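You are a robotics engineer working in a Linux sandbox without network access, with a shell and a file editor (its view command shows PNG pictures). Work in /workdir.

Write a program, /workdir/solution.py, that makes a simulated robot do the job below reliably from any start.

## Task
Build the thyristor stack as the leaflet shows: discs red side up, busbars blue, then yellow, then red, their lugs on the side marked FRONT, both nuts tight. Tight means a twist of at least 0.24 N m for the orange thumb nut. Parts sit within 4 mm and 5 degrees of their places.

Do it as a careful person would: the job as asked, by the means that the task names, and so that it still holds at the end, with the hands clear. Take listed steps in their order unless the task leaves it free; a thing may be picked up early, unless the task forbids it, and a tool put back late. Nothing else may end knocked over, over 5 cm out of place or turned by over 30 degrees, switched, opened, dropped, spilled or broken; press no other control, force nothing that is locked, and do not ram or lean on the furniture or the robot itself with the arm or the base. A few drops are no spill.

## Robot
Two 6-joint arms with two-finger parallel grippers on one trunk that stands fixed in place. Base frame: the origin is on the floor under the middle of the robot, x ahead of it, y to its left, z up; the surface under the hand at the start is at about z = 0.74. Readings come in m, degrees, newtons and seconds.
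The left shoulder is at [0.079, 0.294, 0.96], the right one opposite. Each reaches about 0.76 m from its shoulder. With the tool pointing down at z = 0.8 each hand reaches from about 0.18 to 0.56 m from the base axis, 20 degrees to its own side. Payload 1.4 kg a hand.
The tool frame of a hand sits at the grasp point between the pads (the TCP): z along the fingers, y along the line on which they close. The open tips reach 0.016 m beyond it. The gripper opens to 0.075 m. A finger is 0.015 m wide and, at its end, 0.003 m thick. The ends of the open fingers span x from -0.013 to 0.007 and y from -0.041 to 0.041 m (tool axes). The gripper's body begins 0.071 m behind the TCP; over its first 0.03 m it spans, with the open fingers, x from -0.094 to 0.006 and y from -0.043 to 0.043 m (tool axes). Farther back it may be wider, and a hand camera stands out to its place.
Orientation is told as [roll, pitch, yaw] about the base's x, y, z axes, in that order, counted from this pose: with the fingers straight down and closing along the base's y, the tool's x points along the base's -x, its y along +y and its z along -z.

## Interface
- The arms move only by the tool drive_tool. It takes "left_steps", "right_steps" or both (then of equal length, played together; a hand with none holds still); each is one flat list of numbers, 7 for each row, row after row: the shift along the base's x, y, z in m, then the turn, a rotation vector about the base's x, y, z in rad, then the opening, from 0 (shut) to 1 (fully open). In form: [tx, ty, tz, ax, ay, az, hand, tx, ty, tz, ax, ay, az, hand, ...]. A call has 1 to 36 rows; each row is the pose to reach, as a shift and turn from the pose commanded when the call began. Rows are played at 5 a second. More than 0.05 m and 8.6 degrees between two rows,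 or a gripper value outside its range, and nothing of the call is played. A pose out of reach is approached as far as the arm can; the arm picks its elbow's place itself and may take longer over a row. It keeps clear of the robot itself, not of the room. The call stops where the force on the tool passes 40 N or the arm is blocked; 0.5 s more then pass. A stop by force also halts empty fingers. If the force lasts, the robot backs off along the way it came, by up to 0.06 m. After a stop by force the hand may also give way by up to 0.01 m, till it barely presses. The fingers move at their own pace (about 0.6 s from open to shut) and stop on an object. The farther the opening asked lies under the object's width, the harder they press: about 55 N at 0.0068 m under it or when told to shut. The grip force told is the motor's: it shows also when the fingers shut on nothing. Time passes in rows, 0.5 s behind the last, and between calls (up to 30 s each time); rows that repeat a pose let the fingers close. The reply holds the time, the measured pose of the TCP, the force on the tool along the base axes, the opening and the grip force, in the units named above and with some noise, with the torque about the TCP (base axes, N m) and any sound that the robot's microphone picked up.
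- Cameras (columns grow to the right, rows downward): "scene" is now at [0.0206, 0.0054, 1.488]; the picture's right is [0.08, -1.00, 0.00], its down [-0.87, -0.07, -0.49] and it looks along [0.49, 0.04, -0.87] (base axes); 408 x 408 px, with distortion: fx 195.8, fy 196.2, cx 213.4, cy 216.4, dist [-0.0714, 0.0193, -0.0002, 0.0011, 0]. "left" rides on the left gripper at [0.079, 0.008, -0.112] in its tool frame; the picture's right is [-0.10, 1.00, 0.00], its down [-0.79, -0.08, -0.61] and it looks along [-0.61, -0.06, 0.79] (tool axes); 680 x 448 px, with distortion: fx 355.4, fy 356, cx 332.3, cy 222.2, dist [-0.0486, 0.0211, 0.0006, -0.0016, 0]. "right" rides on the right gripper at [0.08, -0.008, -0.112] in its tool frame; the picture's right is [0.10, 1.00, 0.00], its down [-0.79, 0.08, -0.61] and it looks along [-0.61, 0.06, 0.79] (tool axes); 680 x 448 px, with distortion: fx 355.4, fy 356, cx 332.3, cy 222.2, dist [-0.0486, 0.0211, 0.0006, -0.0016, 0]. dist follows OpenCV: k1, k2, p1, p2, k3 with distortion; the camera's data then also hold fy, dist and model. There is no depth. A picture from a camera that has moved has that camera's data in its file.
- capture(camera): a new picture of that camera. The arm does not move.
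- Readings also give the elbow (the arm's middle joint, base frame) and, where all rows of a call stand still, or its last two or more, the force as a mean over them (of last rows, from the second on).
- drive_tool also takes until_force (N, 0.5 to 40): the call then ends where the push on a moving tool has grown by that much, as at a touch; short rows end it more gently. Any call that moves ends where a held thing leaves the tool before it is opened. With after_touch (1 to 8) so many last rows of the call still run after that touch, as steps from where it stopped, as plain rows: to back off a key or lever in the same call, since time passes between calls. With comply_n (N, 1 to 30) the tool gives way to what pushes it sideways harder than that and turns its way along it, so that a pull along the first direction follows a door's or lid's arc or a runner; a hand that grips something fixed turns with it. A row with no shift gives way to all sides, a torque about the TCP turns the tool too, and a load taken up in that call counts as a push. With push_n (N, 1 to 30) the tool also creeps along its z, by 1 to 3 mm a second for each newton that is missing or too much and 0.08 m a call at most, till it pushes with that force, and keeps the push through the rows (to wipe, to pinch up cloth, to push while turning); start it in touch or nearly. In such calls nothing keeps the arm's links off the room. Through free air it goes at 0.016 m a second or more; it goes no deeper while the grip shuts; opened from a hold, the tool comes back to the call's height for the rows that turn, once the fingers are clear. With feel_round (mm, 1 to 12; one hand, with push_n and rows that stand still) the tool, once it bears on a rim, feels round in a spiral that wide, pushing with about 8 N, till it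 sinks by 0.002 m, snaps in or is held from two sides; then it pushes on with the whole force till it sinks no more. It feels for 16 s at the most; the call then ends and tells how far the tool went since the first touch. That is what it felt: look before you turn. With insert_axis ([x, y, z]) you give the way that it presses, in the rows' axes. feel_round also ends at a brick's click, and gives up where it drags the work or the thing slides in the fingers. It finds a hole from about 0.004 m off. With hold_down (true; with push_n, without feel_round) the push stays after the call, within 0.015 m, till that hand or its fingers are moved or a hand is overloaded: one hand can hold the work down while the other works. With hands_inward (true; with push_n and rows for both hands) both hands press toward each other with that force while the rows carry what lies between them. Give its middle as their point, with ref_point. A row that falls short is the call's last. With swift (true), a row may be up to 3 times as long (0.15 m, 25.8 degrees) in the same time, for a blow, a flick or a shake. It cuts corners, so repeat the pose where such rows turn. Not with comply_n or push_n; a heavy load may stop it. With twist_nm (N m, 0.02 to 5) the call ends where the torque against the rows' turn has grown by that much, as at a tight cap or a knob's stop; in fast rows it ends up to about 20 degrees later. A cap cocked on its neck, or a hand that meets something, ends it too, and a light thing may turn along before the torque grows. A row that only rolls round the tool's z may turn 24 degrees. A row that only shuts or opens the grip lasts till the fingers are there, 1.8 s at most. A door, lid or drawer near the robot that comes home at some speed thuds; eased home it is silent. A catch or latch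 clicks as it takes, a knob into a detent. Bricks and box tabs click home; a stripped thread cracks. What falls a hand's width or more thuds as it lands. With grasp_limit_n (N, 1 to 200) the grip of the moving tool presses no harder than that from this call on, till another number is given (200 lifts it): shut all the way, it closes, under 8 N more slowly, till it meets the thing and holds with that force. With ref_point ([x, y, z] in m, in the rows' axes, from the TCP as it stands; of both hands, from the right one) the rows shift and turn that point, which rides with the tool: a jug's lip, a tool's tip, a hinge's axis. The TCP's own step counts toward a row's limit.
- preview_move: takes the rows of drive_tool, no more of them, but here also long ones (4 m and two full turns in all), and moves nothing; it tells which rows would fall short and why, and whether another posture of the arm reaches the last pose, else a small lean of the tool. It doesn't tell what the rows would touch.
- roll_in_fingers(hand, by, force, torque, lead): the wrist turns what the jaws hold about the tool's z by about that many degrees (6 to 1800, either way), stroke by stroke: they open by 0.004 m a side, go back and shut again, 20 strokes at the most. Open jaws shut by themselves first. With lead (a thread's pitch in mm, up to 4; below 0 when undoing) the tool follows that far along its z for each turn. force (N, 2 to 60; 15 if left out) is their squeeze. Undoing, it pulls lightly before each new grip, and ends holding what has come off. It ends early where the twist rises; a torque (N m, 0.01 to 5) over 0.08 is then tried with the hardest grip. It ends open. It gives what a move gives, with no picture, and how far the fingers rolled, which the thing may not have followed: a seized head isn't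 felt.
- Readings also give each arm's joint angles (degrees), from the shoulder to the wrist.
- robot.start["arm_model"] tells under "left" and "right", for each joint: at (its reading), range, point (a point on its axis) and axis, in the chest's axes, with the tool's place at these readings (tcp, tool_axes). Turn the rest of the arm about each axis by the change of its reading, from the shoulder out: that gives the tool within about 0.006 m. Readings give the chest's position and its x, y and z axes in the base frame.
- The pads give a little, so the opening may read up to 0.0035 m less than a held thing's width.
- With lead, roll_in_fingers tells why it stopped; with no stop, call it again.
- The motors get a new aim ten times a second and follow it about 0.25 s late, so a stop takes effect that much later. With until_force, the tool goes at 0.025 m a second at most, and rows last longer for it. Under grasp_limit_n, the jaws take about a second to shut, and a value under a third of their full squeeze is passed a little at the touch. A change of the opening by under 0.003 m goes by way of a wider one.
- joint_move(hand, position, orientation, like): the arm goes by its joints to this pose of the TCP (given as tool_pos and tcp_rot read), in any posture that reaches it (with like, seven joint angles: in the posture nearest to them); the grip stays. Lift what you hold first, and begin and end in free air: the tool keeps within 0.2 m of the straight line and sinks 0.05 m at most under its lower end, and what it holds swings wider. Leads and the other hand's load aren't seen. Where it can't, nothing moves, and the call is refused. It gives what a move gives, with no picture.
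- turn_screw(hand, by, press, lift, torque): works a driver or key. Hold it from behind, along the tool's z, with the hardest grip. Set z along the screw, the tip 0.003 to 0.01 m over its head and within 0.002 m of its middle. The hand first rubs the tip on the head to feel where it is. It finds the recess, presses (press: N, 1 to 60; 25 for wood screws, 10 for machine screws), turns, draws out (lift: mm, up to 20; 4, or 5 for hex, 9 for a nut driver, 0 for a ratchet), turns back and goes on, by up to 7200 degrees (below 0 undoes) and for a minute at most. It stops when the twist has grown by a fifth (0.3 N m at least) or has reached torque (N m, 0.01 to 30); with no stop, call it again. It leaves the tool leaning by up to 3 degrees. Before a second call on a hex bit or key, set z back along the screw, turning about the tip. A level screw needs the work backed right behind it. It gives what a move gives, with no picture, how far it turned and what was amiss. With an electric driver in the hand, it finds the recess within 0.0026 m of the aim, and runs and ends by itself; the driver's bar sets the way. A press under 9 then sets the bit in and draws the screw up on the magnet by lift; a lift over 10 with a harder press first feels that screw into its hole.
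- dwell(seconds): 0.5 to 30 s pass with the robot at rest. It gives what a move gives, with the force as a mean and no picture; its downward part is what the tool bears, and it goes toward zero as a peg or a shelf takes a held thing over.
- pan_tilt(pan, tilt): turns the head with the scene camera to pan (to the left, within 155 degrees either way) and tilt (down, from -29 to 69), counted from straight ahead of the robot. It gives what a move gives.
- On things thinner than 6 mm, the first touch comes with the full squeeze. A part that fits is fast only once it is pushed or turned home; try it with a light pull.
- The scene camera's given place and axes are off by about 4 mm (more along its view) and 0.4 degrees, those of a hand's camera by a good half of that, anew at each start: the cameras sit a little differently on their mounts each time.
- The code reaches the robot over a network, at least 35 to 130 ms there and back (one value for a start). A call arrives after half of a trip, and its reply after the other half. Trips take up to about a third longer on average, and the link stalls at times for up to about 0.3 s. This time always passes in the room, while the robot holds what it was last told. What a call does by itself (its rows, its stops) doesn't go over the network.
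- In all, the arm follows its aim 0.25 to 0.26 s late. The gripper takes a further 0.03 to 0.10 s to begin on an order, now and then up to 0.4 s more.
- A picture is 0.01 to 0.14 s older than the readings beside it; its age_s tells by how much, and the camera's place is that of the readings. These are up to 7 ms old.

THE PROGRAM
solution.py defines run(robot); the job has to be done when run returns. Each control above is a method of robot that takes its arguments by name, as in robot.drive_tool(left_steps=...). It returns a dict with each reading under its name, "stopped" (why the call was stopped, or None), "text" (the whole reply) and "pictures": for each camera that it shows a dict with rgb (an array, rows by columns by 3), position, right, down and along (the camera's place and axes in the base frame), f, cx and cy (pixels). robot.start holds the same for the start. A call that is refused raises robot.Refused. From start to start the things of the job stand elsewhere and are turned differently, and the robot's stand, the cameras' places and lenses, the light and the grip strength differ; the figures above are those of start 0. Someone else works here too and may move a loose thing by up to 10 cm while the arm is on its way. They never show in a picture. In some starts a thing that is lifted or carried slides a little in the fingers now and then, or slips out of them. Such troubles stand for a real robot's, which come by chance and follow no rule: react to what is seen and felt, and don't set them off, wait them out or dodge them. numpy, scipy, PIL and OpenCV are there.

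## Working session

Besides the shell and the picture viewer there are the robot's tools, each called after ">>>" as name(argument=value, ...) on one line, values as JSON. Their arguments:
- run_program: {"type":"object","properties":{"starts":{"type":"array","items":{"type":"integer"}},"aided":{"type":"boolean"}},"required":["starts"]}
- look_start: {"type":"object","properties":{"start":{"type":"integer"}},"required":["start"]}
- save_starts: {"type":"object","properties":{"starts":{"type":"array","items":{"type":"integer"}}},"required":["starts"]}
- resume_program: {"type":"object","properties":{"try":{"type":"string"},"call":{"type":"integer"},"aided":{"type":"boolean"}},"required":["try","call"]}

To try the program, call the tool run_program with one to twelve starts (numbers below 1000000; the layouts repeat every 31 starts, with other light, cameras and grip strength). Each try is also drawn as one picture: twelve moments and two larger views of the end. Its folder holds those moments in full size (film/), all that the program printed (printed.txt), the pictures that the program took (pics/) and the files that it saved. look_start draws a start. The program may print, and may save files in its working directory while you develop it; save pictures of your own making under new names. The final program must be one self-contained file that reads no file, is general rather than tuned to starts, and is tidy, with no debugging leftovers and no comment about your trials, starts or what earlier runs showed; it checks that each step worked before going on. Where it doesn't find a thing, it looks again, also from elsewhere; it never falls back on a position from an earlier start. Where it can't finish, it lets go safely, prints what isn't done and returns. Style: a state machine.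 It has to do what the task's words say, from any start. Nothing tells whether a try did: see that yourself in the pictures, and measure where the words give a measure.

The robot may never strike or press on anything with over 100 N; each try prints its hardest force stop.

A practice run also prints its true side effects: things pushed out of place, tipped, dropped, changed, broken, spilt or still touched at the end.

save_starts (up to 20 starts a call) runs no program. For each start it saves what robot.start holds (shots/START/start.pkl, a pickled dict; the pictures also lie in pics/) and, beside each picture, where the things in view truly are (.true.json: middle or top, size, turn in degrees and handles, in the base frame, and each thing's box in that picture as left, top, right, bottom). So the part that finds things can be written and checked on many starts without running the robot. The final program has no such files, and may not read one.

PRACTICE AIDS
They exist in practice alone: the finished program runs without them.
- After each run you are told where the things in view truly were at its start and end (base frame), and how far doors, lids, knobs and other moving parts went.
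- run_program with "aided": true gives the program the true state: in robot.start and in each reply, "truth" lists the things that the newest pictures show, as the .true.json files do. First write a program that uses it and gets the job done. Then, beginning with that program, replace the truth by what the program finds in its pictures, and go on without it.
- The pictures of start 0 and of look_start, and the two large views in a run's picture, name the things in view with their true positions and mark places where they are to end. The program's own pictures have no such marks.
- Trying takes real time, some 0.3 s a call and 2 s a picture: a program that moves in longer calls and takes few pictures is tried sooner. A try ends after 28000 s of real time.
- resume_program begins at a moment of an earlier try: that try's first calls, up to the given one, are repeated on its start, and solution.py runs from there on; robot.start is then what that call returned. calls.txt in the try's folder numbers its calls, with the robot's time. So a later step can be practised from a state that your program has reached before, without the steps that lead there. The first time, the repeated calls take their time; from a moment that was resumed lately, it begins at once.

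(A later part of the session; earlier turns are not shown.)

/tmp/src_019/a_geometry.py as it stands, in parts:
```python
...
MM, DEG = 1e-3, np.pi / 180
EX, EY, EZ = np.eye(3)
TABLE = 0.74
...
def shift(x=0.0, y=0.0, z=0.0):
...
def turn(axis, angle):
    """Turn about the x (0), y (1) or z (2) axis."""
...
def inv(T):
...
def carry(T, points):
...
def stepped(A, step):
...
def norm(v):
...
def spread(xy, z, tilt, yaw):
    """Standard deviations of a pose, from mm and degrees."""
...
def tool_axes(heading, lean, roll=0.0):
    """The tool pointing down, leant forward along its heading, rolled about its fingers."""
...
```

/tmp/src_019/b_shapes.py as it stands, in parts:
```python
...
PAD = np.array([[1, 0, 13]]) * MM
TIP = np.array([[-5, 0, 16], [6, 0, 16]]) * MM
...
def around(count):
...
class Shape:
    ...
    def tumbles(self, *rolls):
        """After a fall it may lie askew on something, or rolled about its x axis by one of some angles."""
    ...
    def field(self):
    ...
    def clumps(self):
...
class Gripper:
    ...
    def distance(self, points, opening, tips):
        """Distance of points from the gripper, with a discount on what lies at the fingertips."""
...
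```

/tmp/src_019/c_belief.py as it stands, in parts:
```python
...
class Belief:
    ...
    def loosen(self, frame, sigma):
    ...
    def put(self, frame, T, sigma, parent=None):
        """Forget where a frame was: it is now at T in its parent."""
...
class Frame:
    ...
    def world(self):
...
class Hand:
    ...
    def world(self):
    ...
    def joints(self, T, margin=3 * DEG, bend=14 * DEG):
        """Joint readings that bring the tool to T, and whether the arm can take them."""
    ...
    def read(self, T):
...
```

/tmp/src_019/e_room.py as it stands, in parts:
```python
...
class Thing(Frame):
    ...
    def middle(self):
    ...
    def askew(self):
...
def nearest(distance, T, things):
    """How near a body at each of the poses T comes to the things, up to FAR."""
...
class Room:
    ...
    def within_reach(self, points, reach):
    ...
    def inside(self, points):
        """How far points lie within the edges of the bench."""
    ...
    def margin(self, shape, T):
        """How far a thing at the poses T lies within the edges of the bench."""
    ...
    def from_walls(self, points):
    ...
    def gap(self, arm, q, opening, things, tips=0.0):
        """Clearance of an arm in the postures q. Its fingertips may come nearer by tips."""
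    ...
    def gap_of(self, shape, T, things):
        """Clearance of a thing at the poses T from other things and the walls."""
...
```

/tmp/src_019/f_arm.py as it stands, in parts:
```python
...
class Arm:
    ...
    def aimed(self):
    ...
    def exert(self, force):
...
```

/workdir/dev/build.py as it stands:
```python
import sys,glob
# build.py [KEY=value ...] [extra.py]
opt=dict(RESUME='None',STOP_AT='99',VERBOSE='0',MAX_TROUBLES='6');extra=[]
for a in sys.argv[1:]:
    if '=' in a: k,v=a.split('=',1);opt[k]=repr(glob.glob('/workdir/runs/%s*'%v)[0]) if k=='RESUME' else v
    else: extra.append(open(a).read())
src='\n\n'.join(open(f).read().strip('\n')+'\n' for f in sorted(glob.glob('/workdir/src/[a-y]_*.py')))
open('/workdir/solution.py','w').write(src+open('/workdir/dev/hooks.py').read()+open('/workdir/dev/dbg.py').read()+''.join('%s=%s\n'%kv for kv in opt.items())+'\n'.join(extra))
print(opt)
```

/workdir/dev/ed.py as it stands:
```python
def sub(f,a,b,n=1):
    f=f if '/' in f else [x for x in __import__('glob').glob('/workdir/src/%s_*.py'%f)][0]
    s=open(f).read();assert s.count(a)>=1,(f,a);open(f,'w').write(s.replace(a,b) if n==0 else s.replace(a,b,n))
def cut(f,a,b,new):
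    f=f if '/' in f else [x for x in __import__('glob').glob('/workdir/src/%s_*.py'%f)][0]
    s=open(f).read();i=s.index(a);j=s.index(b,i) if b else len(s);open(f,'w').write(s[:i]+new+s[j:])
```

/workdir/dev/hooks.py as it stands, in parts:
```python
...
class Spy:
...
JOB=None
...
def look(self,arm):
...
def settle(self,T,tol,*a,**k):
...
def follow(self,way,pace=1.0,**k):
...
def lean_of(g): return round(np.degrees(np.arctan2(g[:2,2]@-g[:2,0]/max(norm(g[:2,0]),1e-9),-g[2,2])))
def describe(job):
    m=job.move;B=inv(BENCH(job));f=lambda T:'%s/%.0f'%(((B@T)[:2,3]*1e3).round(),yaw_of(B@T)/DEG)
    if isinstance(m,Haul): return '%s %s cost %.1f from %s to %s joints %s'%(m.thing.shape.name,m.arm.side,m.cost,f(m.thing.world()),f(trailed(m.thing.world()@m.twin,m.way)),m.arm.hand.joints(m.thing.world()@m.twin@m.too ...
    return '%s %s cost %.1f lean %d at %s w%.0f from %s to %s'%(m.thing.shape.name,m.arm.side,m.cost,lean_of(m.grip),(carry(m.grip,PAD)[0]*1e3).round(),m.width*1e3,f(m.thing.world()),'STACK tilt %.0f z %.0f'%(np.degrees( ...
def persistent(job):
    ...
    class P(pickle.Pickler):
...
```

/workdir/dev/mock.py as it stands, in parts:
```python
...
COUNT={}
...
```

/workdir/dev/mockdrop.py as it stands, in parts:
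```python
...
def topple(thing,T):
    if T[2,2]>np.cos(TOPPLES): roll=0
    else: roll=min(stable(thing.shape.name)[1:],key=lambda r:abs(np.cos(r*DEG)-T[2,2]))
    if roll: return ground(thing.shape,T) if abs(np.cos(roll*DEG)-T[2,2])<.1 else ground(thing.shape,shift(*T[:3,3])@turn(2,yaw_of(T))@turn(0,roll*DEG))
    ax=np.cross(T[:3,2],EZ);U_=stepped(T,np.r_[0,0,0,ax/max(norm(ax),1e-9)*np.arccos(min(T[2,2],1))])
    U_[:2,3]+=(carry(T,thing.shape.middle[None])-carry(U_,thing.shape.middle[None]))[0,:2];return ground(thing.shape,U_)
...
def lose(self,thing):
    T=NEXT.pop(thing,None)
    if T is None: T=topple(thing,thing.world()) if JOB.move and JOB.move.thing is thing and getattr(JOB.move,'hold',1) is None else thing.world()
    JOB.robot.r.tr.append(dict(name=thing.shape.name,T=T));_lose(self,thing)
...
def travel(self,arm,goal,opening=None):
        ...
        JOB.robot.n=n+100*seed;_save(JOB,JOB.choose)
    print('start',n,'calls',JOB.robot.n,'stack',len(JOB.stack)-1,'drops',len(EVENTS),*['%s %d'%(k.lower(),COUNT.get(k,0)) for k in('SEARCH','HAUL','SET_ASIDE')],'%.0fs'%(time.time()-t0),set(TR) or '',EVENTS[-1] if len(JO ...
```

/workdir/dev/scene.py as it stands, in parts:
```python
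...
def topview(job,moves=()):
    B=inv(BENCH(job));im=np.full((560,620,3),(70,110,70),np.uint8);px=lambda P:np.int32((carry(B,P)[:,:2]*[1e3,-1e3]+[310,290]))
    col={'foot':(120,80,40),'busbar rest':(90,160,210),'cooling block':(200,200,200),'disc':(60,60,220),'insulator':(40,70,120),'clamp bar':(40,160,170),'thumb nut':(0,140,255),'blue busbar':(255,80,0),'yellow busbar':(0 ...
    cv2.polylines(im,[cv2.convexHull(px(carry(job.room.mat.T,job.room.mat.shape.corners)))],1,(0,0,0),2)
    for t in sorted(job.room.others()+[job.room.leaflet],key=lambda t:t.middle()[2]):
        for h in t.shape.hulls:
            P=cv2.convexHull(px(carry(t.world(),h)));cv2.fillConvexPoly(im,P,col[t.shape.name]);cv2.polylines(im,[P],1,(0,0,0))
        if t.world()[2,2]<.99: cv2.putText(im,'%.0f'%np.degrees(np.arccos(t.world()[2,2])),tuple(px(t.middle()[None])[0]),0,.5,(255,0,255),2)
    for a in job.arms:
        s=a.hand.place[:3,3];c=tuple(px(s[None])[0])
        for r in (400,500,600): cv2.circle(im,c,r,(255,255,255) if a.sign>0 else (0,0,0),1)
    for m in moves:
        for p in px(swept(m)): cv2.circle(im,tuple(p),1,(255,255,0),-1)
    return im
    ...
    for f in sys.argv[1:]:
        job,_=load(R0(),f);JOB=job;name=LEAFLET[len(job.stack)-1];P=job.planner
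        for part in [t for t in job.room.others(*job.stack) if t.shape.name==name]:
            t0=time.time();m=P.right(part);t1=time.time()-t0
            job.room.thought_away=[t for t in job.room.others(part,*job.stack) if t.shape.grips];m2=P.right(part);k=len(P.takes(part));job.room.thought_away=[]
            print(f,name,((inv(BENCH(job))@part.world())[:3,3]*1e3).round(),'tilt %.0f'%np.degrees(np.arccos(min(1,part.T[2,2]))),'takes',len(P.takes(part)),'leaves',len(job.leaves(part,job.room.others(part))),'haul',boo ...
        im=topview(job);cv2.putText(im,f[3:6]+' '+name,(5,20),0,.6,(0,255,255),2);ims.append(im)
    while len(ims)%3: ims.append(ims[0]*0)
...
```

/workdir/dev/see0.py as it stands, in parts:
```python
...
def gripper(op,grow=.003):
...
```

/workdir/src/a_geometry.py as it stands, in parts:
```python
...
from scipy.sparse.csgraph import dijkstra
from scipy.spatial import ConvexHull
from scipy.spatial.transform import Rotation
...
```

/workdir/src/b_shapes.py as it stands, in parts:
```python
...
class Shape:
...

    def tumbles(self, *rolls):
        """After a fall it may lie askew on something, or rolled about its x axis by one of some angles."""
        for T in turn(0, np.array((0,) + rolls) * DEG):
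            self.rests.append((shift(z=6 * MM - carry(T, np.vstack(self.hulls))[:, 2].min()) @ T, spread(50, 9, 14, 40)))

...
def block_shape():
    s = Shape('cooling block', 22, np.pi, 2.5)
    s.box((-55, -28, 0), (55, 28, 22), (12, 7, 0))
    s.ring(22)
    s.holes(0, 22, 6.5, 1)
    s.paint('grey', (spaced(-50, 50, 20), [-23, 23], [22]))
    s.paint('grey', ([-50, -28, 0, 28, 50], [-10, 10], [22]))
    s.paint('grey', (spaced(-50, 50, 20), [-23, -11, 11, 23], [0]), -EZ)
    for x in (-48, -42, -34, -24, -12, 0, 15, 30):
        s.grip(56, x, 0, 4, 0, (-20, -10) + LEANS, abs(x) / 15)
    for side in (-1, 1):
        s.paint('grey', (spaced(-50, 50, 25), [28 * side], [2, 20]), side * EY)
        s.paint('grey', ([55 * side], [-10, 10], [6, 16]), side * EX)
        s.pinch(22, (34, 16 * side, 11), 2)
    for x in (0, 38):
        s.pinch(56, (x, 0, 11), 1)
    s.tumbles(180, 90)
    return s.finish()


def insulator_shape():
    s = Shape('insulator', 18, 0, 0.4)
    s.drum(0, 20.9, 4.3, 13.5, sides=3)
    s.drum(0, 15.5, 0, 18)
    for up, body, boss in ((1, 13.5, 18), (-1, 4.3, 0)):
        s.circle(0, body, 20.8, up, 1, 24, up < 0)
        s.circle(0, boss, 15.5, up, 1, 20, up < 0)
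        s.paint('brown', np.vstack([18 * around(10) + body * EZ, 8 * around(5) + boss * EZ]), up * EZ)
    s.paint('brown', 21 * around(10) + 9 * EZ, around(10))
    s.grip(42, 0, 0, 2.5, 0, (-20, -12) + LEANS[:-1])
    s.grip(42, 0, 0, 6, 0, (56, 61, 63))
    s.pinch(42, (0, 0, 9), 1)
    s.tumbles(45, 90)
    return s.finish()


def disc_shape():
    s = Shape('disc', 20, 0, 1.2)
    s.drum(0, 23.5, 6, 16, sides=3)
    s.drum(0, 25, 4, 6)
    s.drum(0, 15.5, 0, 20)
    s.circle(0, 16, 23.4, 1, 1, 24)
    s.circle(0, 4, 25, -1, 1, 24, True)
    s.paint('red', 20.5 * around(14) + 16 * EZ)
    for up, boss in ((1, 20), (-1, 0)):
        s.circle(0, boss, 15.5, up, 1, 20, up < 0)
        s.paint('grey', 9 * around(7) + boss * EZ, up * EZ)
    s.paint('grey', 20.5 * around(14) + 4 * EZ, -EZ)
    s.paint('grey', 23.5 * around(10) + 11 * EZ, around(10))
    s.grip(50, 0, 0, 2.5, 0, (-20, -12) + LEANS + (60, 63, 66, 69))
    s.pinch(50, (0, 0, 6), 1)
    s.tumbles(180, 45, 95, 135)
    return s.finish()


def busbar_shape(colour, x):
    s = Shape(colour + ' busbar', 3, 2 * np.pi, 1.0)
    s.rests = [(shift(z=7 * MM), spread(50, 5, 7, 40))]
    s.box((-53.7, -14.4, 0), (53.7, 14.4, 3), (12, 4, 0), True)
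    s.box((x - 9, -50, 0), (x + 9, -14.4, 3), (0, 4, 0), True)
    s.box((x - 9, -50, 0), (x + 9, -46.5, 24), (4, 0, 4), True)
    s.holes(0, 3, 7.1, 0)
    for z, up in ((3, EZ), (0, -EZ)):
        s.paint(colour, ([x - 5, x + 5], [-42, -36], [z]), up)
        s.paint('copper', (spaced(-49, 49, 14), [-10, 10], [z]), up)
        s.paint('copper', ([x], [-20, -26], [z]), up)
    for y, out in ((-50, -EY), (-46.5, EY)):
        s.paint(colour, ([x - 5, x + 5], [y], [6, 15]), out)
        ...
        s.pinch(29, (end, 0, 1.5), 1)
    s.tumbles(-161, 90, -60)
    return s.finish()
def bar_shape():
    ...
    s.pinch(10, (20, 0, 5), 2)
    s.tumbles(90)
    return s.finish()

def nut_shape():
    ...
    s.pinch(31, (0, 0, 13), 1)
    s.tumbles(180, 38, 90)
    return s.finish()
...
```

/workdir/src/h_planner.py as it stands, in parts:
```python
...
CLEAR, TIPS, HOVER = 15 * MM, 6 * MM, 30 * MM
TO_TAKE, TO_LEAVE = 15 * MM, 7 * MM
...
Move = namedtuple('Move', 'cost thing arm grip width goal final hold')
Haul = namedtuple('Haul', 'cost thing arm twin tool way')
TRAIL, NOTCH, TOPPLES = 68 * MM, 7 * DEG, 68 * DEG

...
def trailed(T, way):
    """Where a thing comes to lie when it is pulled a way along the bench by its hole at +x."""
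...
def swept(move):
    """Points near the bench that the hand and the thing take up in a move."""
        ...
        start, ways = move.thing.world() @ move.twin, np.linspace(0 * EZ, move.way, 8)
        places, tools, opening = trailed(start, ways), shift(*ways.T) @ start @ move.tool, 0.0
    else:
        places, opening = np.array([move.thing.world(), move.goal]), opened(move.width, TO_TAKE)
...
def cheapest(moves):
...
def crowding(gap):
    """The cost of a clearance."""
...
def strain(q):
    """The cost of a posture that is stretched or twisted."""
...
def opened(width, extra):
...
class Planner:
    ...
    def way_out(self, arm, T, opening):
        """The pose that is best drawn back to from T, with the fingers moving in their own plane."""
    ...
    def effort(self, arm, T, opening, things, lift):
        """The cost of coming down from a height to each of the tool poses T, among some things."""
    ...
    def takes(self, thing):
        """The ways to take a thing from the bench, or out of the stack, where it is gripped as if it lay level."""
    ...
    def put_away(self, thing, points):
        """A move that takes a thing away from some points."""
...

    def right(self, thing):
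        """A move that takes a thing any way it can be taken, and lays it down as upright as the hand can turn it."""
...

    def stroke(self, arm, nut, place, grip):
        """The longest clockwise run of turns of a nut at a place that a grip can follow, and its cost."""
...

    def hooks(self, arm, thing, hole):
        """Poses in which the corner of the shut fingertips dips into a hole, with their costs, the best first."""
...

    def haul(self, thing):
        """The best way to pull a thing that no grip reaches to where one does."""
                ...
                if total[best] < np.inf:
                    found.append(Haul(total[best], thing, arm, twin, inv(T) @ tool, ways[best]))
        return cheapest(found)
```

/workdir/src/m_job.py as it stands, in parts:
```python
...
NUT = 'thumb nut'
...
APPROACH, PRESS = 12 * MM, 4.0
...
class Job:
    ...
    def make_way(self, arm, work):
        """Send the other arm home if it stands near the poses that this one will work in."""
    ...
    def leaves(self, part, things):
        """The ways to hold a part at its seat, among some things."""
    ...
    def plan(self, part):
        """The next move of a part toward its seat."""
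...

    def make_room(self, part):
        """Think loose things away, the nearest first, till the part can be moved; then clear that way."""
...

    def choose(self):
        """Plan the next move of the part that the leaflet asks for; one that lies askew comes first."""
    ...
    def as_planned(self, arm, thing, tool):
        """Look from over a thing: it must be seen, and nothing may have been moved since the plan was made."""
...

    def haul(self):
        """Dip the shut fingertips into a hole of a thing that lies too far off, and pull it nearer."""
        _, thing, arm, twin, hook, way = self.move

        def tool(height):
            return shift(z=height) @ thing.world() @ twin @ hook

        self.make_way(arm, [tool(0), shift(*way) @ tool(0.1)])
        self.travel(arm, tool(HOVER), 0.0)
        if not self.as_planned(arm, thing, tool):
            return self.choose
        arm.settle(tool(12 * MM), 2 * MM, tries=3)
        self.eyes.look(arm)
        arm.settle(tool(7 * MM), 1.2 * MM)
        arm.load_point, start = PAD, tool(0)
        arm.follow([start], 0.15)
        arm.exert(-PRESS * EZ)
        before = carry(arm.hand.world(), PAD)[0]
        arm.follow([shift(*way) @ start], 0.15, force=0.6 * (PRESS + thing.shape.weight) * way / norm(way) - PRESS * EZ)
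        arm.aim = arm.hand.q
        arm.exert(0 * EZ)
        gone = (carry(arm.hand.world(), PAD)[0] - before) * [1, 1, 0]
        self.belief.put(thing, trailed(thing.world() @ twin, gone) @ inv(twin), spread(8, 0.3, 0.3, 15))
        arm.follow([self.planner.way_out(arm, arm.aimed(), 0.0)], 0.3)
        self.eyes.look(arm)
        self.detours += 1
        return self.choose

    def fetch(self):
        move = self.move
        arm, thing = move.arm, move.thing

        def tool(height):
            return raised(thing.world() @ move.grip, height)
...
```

View /workdir/m.png

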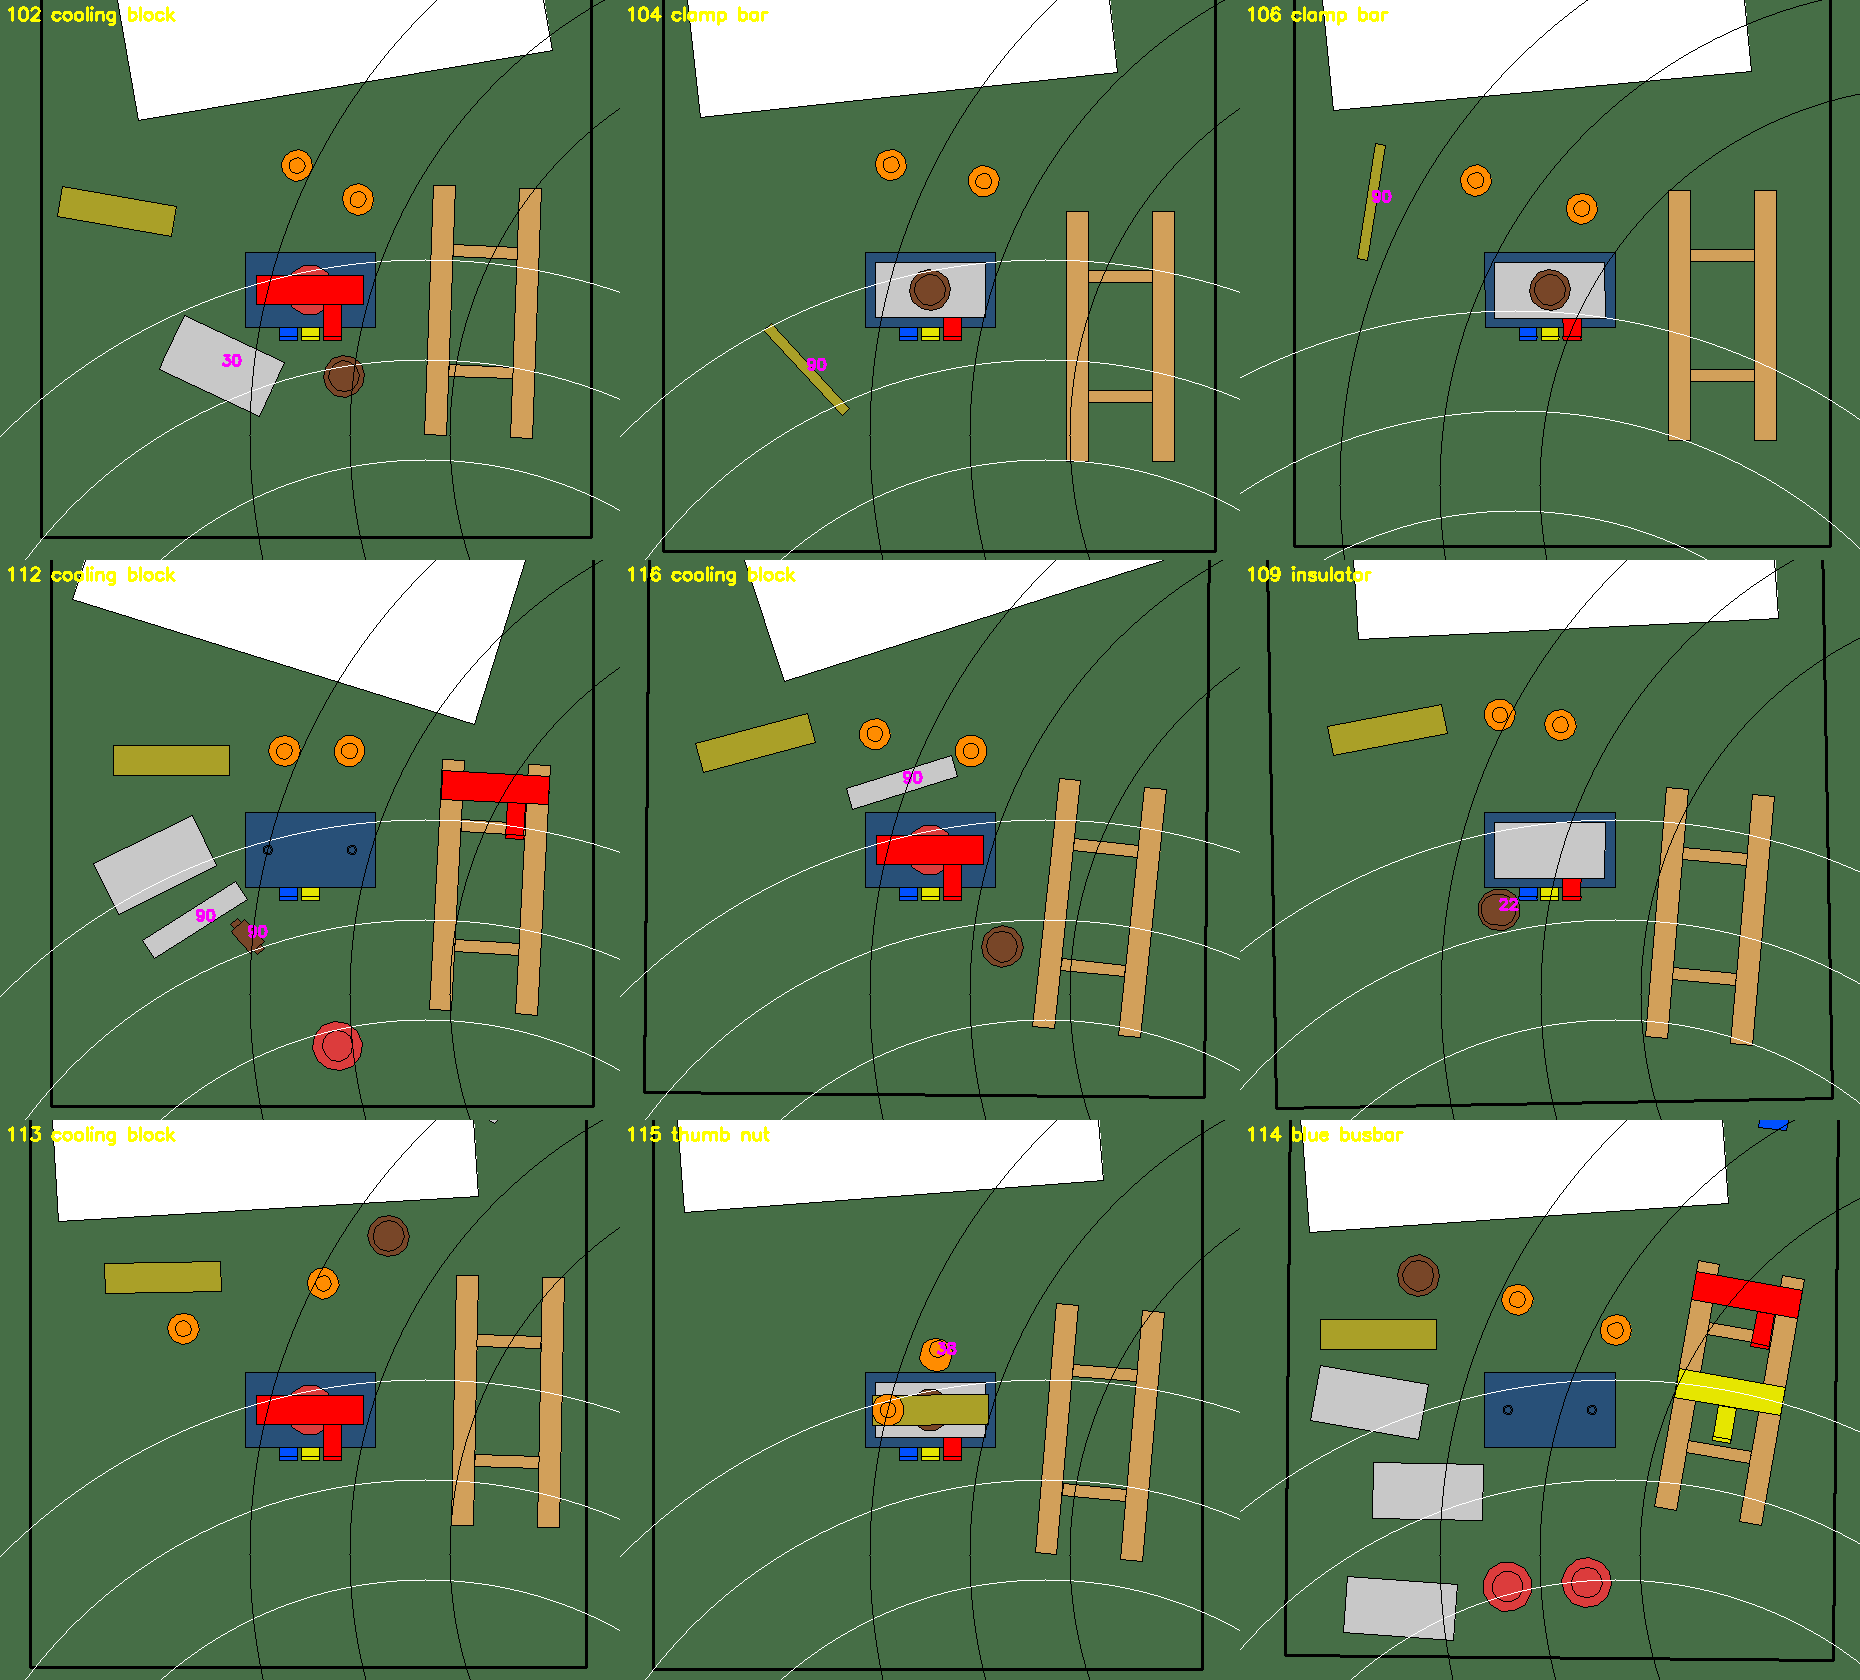

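```bash
cd /workdir; cat > /tmp/e.py <<'EOF'
exec(open('/workdir/dev/ed.py').read())
sub('a',"from scipy.spatial import ConvexHull","from scipy.spatial import ConvexHull, cKDTree")
sub('b','''    def tumbles(self, *rolls):
        """After a fall it may lie askew on something, or rolled about its x axis by one of some angles."""
''','''    def tumbles(self, safe_tilt, *rolls):
        """After a fall it may lie askew on something, or rolled about its x axis. From a safe tilt it falls upright."""
        self.safe_tilt = safe_tilt * DEG
''')
sub('b',"s.tumbles(180, 90)","s.tumbles(60, 180, 90)")
sub('b',"s.tumbles(45, 90)","s.tumbles(65, 45, 90)")
sub('b',"s.tumbles(180, 45, 95, 135)","s.tumbles(65, 180, 45, 95, 135)")
sub('b',"s.tumbles(-161, 90, -60)","s.tumbles(76, -161, 90, -60)")
sub('b',"    s.tumbles(90)\n","    s.tumbles(62, 90)\n")
sub('b',"s.tumbles(180, 38, 90)","s.tumbles(28, 180, 38, 90)")
sub('h',"Haul = namedtuple('Haul', 'cost thing arm twin tool way')\nTRAIL, NOTCH, TOPPLES = 68 * MM, 7 * DEG, 68 * DEG",
"Haul = namedtuple('Haul', 'cost thing arm twin tool way hooked')\nTRAIL, NOTCH = 68 * MM, 7 * DEG")
sub('h',"""        places, tools, opening = trailed(start, ways), shift(*ways.T) @ start @ move.tool, 0.0
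""","""        places = trailed(start, ways) if move.hooked else shift(*ways.T) @ start
        tools, opening = shift(*ways.T) @ start @ move.tool, 0.0
""")
cut('h',"    def right(self, thing):","    def stroke(self",'''    def unhandy(self, thing, points):
        """The cost of leaving a thing at some points of the bench: far from the arms, or hemmed in."""
        room = self.room
        skin = np.vstack([carry(other.world(), other.shape.clumps[:, 0]) for other in room.others(thing)])
        space = np.min([cKDTree(skin[:, :2]).query(points[:, :2])[0], room.from_walls(points) - 50 * MM,
                        room.inside(points)], 0) - thing.shape.radius
        reach = norm(points[:, None, :2] - room.shoulders[:, :2]).min(1)
        return np.maximum(40 * MM - space, 0) / (10 * MM) + np.maximum(reach - 0.45, 0) / (20 * MM)

    def right(self, thing):
        """A move that takes a thing any way it can be taken, and lays it down as upright as the hand can turn it."""
        room, shape, others, count = self.room, thing.shape, self.room.others(thing), 40000
        skin, uniform, moves = shape.clumps.reshape(-1, 3), self.random.uniform, []
        patches = room.patches[room.within_reach(room.patches, 0.62) & (room.inside(room.patches) > shape.radius + 20 * MM)]
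        unhandy = self.unhandy(thing, patches)
        for arm in self.arms:
            for grips, width, costs in shape.pinches:
                opening = opened(width, TO_TAKE)
                clear = arm.gripper.distance(carry(inv(grips), skin), opening, 0).min(1) > 4 * MM
                grips = shape.twins[:, None] @ grips[clear]
                costs = costs[clear] + self.effort(arm, (thing.world() @ grips).reshape(-1, 4, 4), opening, others,
                                                   HOVER).reshape(grips.shape[:2])
                usable = np.nonzero(costs.min(0, initial=np.inf) < np.inf)[0]
                if not len(usable):
                    continue
                k, n = self.random.choice(usable, count), self.random.choice(len(patches), count)
                grip, fall = grips[costs.argmin(0)[k], k], uniform(0, 1, count) ** 3 * 30 * MM
                T = (turn(2, uniform(-np.pi, np.pi, count)) @ turn(0, uniform(-0.9, 0.9, count) ** 3)
                     @ tool_axes(0, uniform(-75, 95, count) * DEG) @ inv(grip))
                corners = carry(T, shape.corners)
                T[:, :3, 3] = patches[n] - corners.mean(1) * [1, 1, 0] + np.outer(fall - corners[..., 2].min(1), EZ)
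                tilt = np.arccos(np.clip(T[:, 2, 2], -1, 1))
                cost = costs.min(0)[k] + fall / (8 * MM) + unhandy[n] + np.where(
                    tilt < shape.safe_tilt, tilt / (12 * DEG), 20 + np.where(tilt < 98 * DEG, tilt / (40 * DEG), 10 * np.sin(tilt) + 10))
                best = np.argsort(np.where(arm.hand.joints(T @ grip)[1], cost, np.inf))
                best = np.r_[best[:2500], best[2500::30]]
                best = best[room.gap_of(shape, T[best], others) > 8 * MM]
                if len(best):
                    cost = cost[best] + self.effort(arm, T[best] @ grip[best], opening, others, HOVER)
                    at = best[cost.argmin()]
                    moves.append(Move(cost.min() + self.whim * self.random.random(), thing, arm, grip[at], width, T[at],
                                      False, None))
        return cheapest(move for move in moves if move.cost < np.inf)

''')
cut('h',"    def hooks(self","    def haul(self",'''    def fingertips(self, arm, points, leans):
        """Random poses with the lowest corner of the shut fingertips at some points, and which of them the arm reaches."""
        count, uniform = len(points), self.random.uniform
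        bearing = np.arctan2(*(points.mean(0) - arm.hand.place[:3, 3])[1::-1])
        roll = uniform(-1, 1, count) * uniform(0, 1.7, count)
        T = tool_axes(bearing + uniform(-0.6, 0.6, count), uniform(*leans, count) * DEG, roll)
        corners = carry(T, TIP)
        T[:, :3, 3] = points - corners[np.arange(count), corners[..., 2].argmin(1)]
        return T, roll, np.nonzero(arm.hand.joints(T)[1] & arm.hand.joints(shift(z=HOVER) @ T)[1])[0]

    def hooks(self, arm, thing, hole):
        """Poses in which the corner of the shut fingertips dips into a hole, with their costs, the best first."""
        T, roll, ok = self.fingertips(arm, np.tile(hole - 3 * MM * EZ, (2500, 1)), (25, 72))
        if not len(ok):
            return []
        T, q = T[ok[:400]], arm.hand.joints(T[ok[:400]])[0]
        cost = crowding(self.room.gap(arm, q, 0.0, self.room.others(thing), TIPS)) + strain(q) + 2 * roll[ok[:400]] ** 2
        return [(cost[n], T[n]) for n in np.argsort(cost)[:3] if cost[n] < np.inf]

''')
sub('h',"found.append(Haul(total[best], thing, arm, twin, inv(T) @ tool, ways[best]))\n        return cheapest(found)",
'''found.append(Haul(total[best], thing, arm, twin, inv(T) @ tool, ways[best], True))
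        return cheapest(found)

    def shove(self, thing):
        """The best push with the shut fingertips that brings a thing out into the open, or topples it upright."""
        room, shape, T, count, found = self.room, thing.shape, thing.world(), 30000, []
        others, bearings, heights = room.others(thing), around(24), carry(T, shape.corners)[:, 2]
        ways = bearings[:, None] * np.arange(1, 11)[:, None] * 10 * MM
        spots = shift(*ways.reshape(-1, 3).T) @ T
        free = ((room.margin(shape, spots) > min(room.margin(shape, T) - 3 * MM, 30 * MM))
                & (room.gap_of(shape, spots, others) > min(room.gap_of(shape, T[None], others)[0] - 3 * MM, 5 * MM)))
        onward = self.unhandy(thing, thing.middle() + ways.reshape(-1, 3)).reshape(ways.shape[:2])
        onward += 8 * (bearings @ T[:3, 2:3]) * (abs(T[2, 2]) < 0.5)
        onward[~np.logical_and.accumulate(free.reshape(onward.shape), 1) | (norm(ways) < 25 * MM)] = np.inf
        k, n = (self.random.choice(size, count) for size in onward.shape)
        k, n = k[onward[k, n] < np.inf], n[onward[k, n] < np.inf]
        for arm in self.arms if len(k) and thing.parent is None else []:
            points = thing.middle() - bearings[k] * self.random.uniform(0, shape.radius + 35 * MM, (len(k), 1))
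            points[:, 2] = self.random.uniform(heights.min() + 4 * MM, heights.max() - 3 * MM, len(k))
            tools, _, ok = self.fingertips(arm, points, (0, 72))
            ends = shift(*(ways[k, n] + 8 * MM * bearings[k]).T) @ tools
            ok = ok[arm.hand.joints(ends[ok])[1]][:4000]
            touch = shift(*(15 * MM * bearings[k[ok]] + 2 * MM * EZ).T) @ tools[ok]
            ok = ok[nearest(lambda points: arm.gripper.distance(points, 0.0, 0), touch, [thing]) < 0]
            cost = onward[k[ok], n[ok]] + self.whim * self.random.random(len(ok))
            for poses, things in ((tools, others + [thing]), (shift(z=HOVER / 2) @ tools, others + [thing]),
                                  (shift(*ways[k, n].T / 2) @ tools, others), (ends, others)):
                if len(ok):
                    q = arm.hand.joints(poses[ok])[0]
                    cost = cost + (crowding(room.gap(arm, q, 0.0, things, TIPS / 3)) + strain(q)) / 3
                    ok, cost = ok[cost < np.inf], cost[cost < np.inf]
            if len(ok):
                best = ok[cost.argmin()]
                way = ends[best, :3, 3] - tools[best, :3, 3]
                found.append(Haul(cost.min(), thing, arm, np.eye(4), inv(T) @ tools[best], way, False))
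        return cheapest(found)''')
cut('m',"    def make_room(self","    def choose(self",'''    def loosen(self, thing):
        """A move for a thing that none of its usual grips reaches."""
        return self.planner.haul(thing) or self.planner.right(thing) or self.planner.shove(thing)

    def make_room(self, part):
        """Think loose things away, the nearest first, till the part can be moved; then clear that way."""
        room, planner = self.room, self.planner
        centre = part.middle() if self.leaves(part, room.others(part)) else self.foot.middle()
        loose = [thing for thing in room.others(part, *self.stack) if thing.shape.grips]
        loose.sort(key=lambda thing: norm(thing.middle() - centre) - thing.shape.radius)
        for count in (1, 3, len(loose)):
            room.thought_away = loose[:count]
            move = self.plan(part) or not planner.takes(part) and self.loosen(part)
            room.thought_away = []
            if move:
                points = swept(move)
                gaps = {thing: thing.shape.field(carry(inv(thing.world()), points)).min() for thing in loose[:count]}
                for thing in sorted(gaps, key=gaps.get)[:3]:
                    clearing = gaps[thing] < 30 * MM and (planner.put_away(thing, points) or self.loosen(thing))
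                    if clearing:
                        return clearing

    def best_move(self, parts):
        """Move a part toward its seat; failing that, bring one within reach, clear a way for one, or push one."""
        planner, stuck = self.planner, [part for part in parts if not self.planner.takes(part)]
        return (cheapest(self.plan(part) for part in parts if part not in stuck)
                or cheapest(planner.haul(part) or planner.right(part) for part in stuck)
                or cheapest(planner.shove(part) for part in stuck if part.askew())
                or cheapest(map(self.make_room, parts))
                or cheapest(planner.right(part) or planner.shove(part) for part in parts if part.parent is None))

''')
cut('m',"    def haul(self):","    def fetch(self):",'''    def haul(self):
        """Move a thing along the bench with the shut fingertips: hooked into one of its holes, or pushing its side."""
        _, thing, arm, twin, start, way, hooked = self.move
        press = PRESS * hooked

        def tool(height):
            return shift(z=height) @ thing.world() @ twin @ start

        self.make_way(arm, [tool(0), shift(*way) @ tool(0.1)])
        self.travel(arm, tool(HOVER), 0.0)
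        if not self.as_planned(arm, thing, tool):
            return self.choose
        arm.settle(tool(12 * MM if hooked else HOVER), 2 * MM, tries=3)
        self.eyes.look(arm)
        arm.settle(tool(7 * MM), 1.2 * MM)
        arm.load_point, down = PAD, tool(0)
        arm.follow([down], 0.15)
        arm.exert(-press * EZ)
        before = carry(arm.hand.world(), PAD)[0]
        arm.follow([shift(*way) @ down], 0.15, force=0.6 * (press + thing.shape.weight) * way / norm(way) - press * EZ)
        arm.aim = arm.hand.q
        arm.exert(0 * EZ)
        gone = (carry(arm.hand.world(), PAD)[0] - before) * [1, 1, 0]
        place = trailed(thing.world() @ twin, gone) @ inv(twin) if hooked else shift(*gone + 8 * MM * way / norm(way)) @ thing.world()
        self.belief.put(thing, place, thing.free(spread(8, 0.3, 0.3, 15)))
        arm.follow([self.planner.way_out(arm, arm.aimed(), 0.0)], 0.3)
        if not hooked:
            self.room.lose(thing)
        self.eyes.look(arm)
        self.detours += 1
        return self.choose

''')
sub('m',"def loosen(self, thing):","def dislodge(self, thing):")
sub('m',"self.loosen(part)","self.dislodge(part)")
sub('m',"self.loosen(thing))","self.dislodge(thing))")
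f='/workdir/dev/mockdrop.py'
sub(f,"    if T[2,2]>np.cos(TOPPLES): roll=0","    if T[2,2]>np.cos(thing.shape.safe_tilt+5*DEG): roll=0")
sub(f,"    if T is None: T=topple(thing,thing.world()) if JOB.move and JOB.move.thing is thing and getattr(JOB.move,'hold',1) is None else thing.world()",
"""    if T is None and isinstance(JOB.move,Haul) and JOB.move.thing is thing:
        T=thing.world();d=JOB.move.way/norm(JOB.move.way);u=d@T[:3,2];COUNT['SHOVE']=COUNT.get('SHOVE',0)+1
        if abs(T[2,2])<.5 and abs(u)>.5 and RNG.random()<.7: T=stepped(T,np.r_[0,0,0,np.cross(EZ,d)*1.2])
        if not(thing.shape.name==NUT and .7<T[2,2]<.85): T=topple(thing,T)
        T=stepped(T,np.r_[0,0,0,0,0,RNG.normal()*.3])
    if T is None: T=topple(thing,thing.world()) if JOB.move and JOB.move.thing is thing and getattr(JOB.move,'hold',1) is None else thing.world()""")
sub(f,"for k in('SEARCH','HAUL','SET_ASIDE')]","for k in('SEARCH','HAUL','SHOVE','SET_ASIDE')]")
f='/workdir/dev/hooks.py'
sub(f,"return '%s %s cost %.1f from %s to %s joints %s'%(m.thing.shape.name,","return '%s %s cost %.1f from %s to %s joints %s'%(m.thing.shape.name+('' if m.hooked else ' SHOVE way %s tilt %.0f'%((B[:3,:3]@m.way*1e3).round(),tilt_of(m.thing.world()))),")
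sub(f,"if m.final else f(m.goal))","if m.final else f(m.goal)+('' if m.hold else ' RIGHT tilt %.0f -> %.0f fall %.0f'%(tilt_of(m.thing.world()),tilt_of(m.goal),(carry(m.goal,m.thing.shape.corners)[:,2].min()-TABLE)*1e3)))")
sub(f,"def describe(job):","def tilt_of(T): return np.degrees(np.arccos(np.clip(T[2,2],-1,1)))\ndef describe(job):")
sub('/workdir/dev/scene.py',"'haul',bool(P.haul(part)),","'haul',bool(P.haul(part)),'shove',sv and '%.0f'%sv.cost,'%.1fs'%t2,")
sub('/workdir/dev/scene.py',"t1=time.time()-t0","t1=time.time()-t0;t0=time.time();sv=P.shove(part);t2=time.time()-t0;mv+=[x for x in[m or sv] if x]")
sub('/workdir/dev/scene.py',"P=job.planner\n","P=job.planner;mv=[]\n")
sub('/workdir/dev/scene.py',"im=topview(job)","im=topview(job,mv)")
sub('/workdir/dev/scene.py',"np.degrees(np.arccos(t.world()[2,2]))","tilt_of(t.world())")
sub('/workdir/dev/scene.py',"np.degrees(np.arccos(min(1,part.T[2,2])))","tilt_of(part.world())")
EOF
python3 /tmp/e.py; python3 dev/build.py; cd /tmp/mk;  rm -f /workdir/m.png; timeout 500 python3 /workdir/dev/scene.py ck_102* ck_104* ck_106* ck_112* ck_116* ck_109* ck_113* ck_115* ck_114* ck_108* ck_110* ck_103* ck_105* ck_107* ck_111*
```

```text
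{'RESUME': 'None', 'STOP_AT': '99', 'VERBOSE': '0', 'MAX_TROUBLES': '6'}
ck_102_choose.pkl cooling block [-90. -81.  14.] tilt 30 takes 0 leaves 50 haul False shove 2 2.9s right None 0.2s | alone: takes 0 right None detours 0
ck_104_choose.pkl clamp bar [-127.  -83.   15.] tilt 90 takes 0 leaves 34 haul False shove -1 2.3s right None 0.0s | alone: takes 0 right None detours 1
ck_106_choose.pkl clamp bar [-183.   89.   15.] tilt 90 takes 0 leaves 46 haul False shove 16 1.3s right None 0.0s | alone: takes 0 right None detours 0Traceback (most recent call last):
  File "/workdir/dev/scene.py", line 24, in <module>
    job,_=load(R0(),f);JOB=job;name=LEAFLET[len(job.stack)-1];P=job.planner;mv=[]
          ~~~~^^^^^^^^
  File "<string>", line 2578, in load
TypeError: Haul.__new__() missing 1 required positional argument: 'hooked'
```

```bash
cd /workdir; ls; ls src dev; wc -l src/*; cat dev/build.py
```

```text
dev
pics
runs
shots
solution.py
src
start0
survey.py
survey2.py
t2.txt
dev:
base.py
build.py
cams.pkl
cams2.pkl
col.pkl
col.py
col2.py
collect.py
crop.py
dbg.py
det.py
dims.pkl
e1.py
e2.py
ed.py
err.pkl
fing.py
hooks.py
kin.py
lab.py
lib.py
mock.py
mockdrop.py
mont.py
off.py
plays.py
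rep.py
scene.py
see0.py
src_v1
t1.py
t10.py
t11.py
t12.py
t13.py
t2.py
t3.py
t4.py
t5.py
t6.py
t7.py
t8.py
t9.py
tfind.py
x_haul.py
x_nut.py
x_prev.py

src:
a_geometry.py
b_shapes.py
c_belief.py
d_vision.py
e_room.py
f_arm.py
g_eyes.py
h_planner.py
m_job.py
z_run.py
   167 src/a_geometry.py
   355 src/b_shapes.py
   167 src/c_belief.py
   227 src/d_vision.py
   133 src/e_room.py
   136 src/f_arm.py
   201 src/g_eyes.py
   424 src/h_planner.py
   630 src/m_job.py
     8 src/z_run.py
  2448 total
import sys,glob
# build.py [KEY=value ...] [extra.py]
opt=dict(RESUME='None',STOP_AT='99',VERBOSE='0',MAX_TROUBLES='6');extra=[]
for a in sys.argv[1:]:
    if '=' in a: k,v=a.split('=',1);opt[k]=repr(glob.glob('/workdir/runs/%s*'%v)[0]) if k=='RESUME' else v
    else: extra.append(open(a).read())
src='\n\n'.join(open(f).read().strip('\n')+'\n' for f in sorted(glob.glob('/workdir/src/[a-y]_*.py')))
open('/workdir/solution.py','w').write(src+open('/workdir/dev/hooks.py').read()+open('/workdir/dev/dbg.py').read()+''.join('%s=%s\n'%kv for kv in opt.items())+'\n'.join(extra))
print(opt)
```

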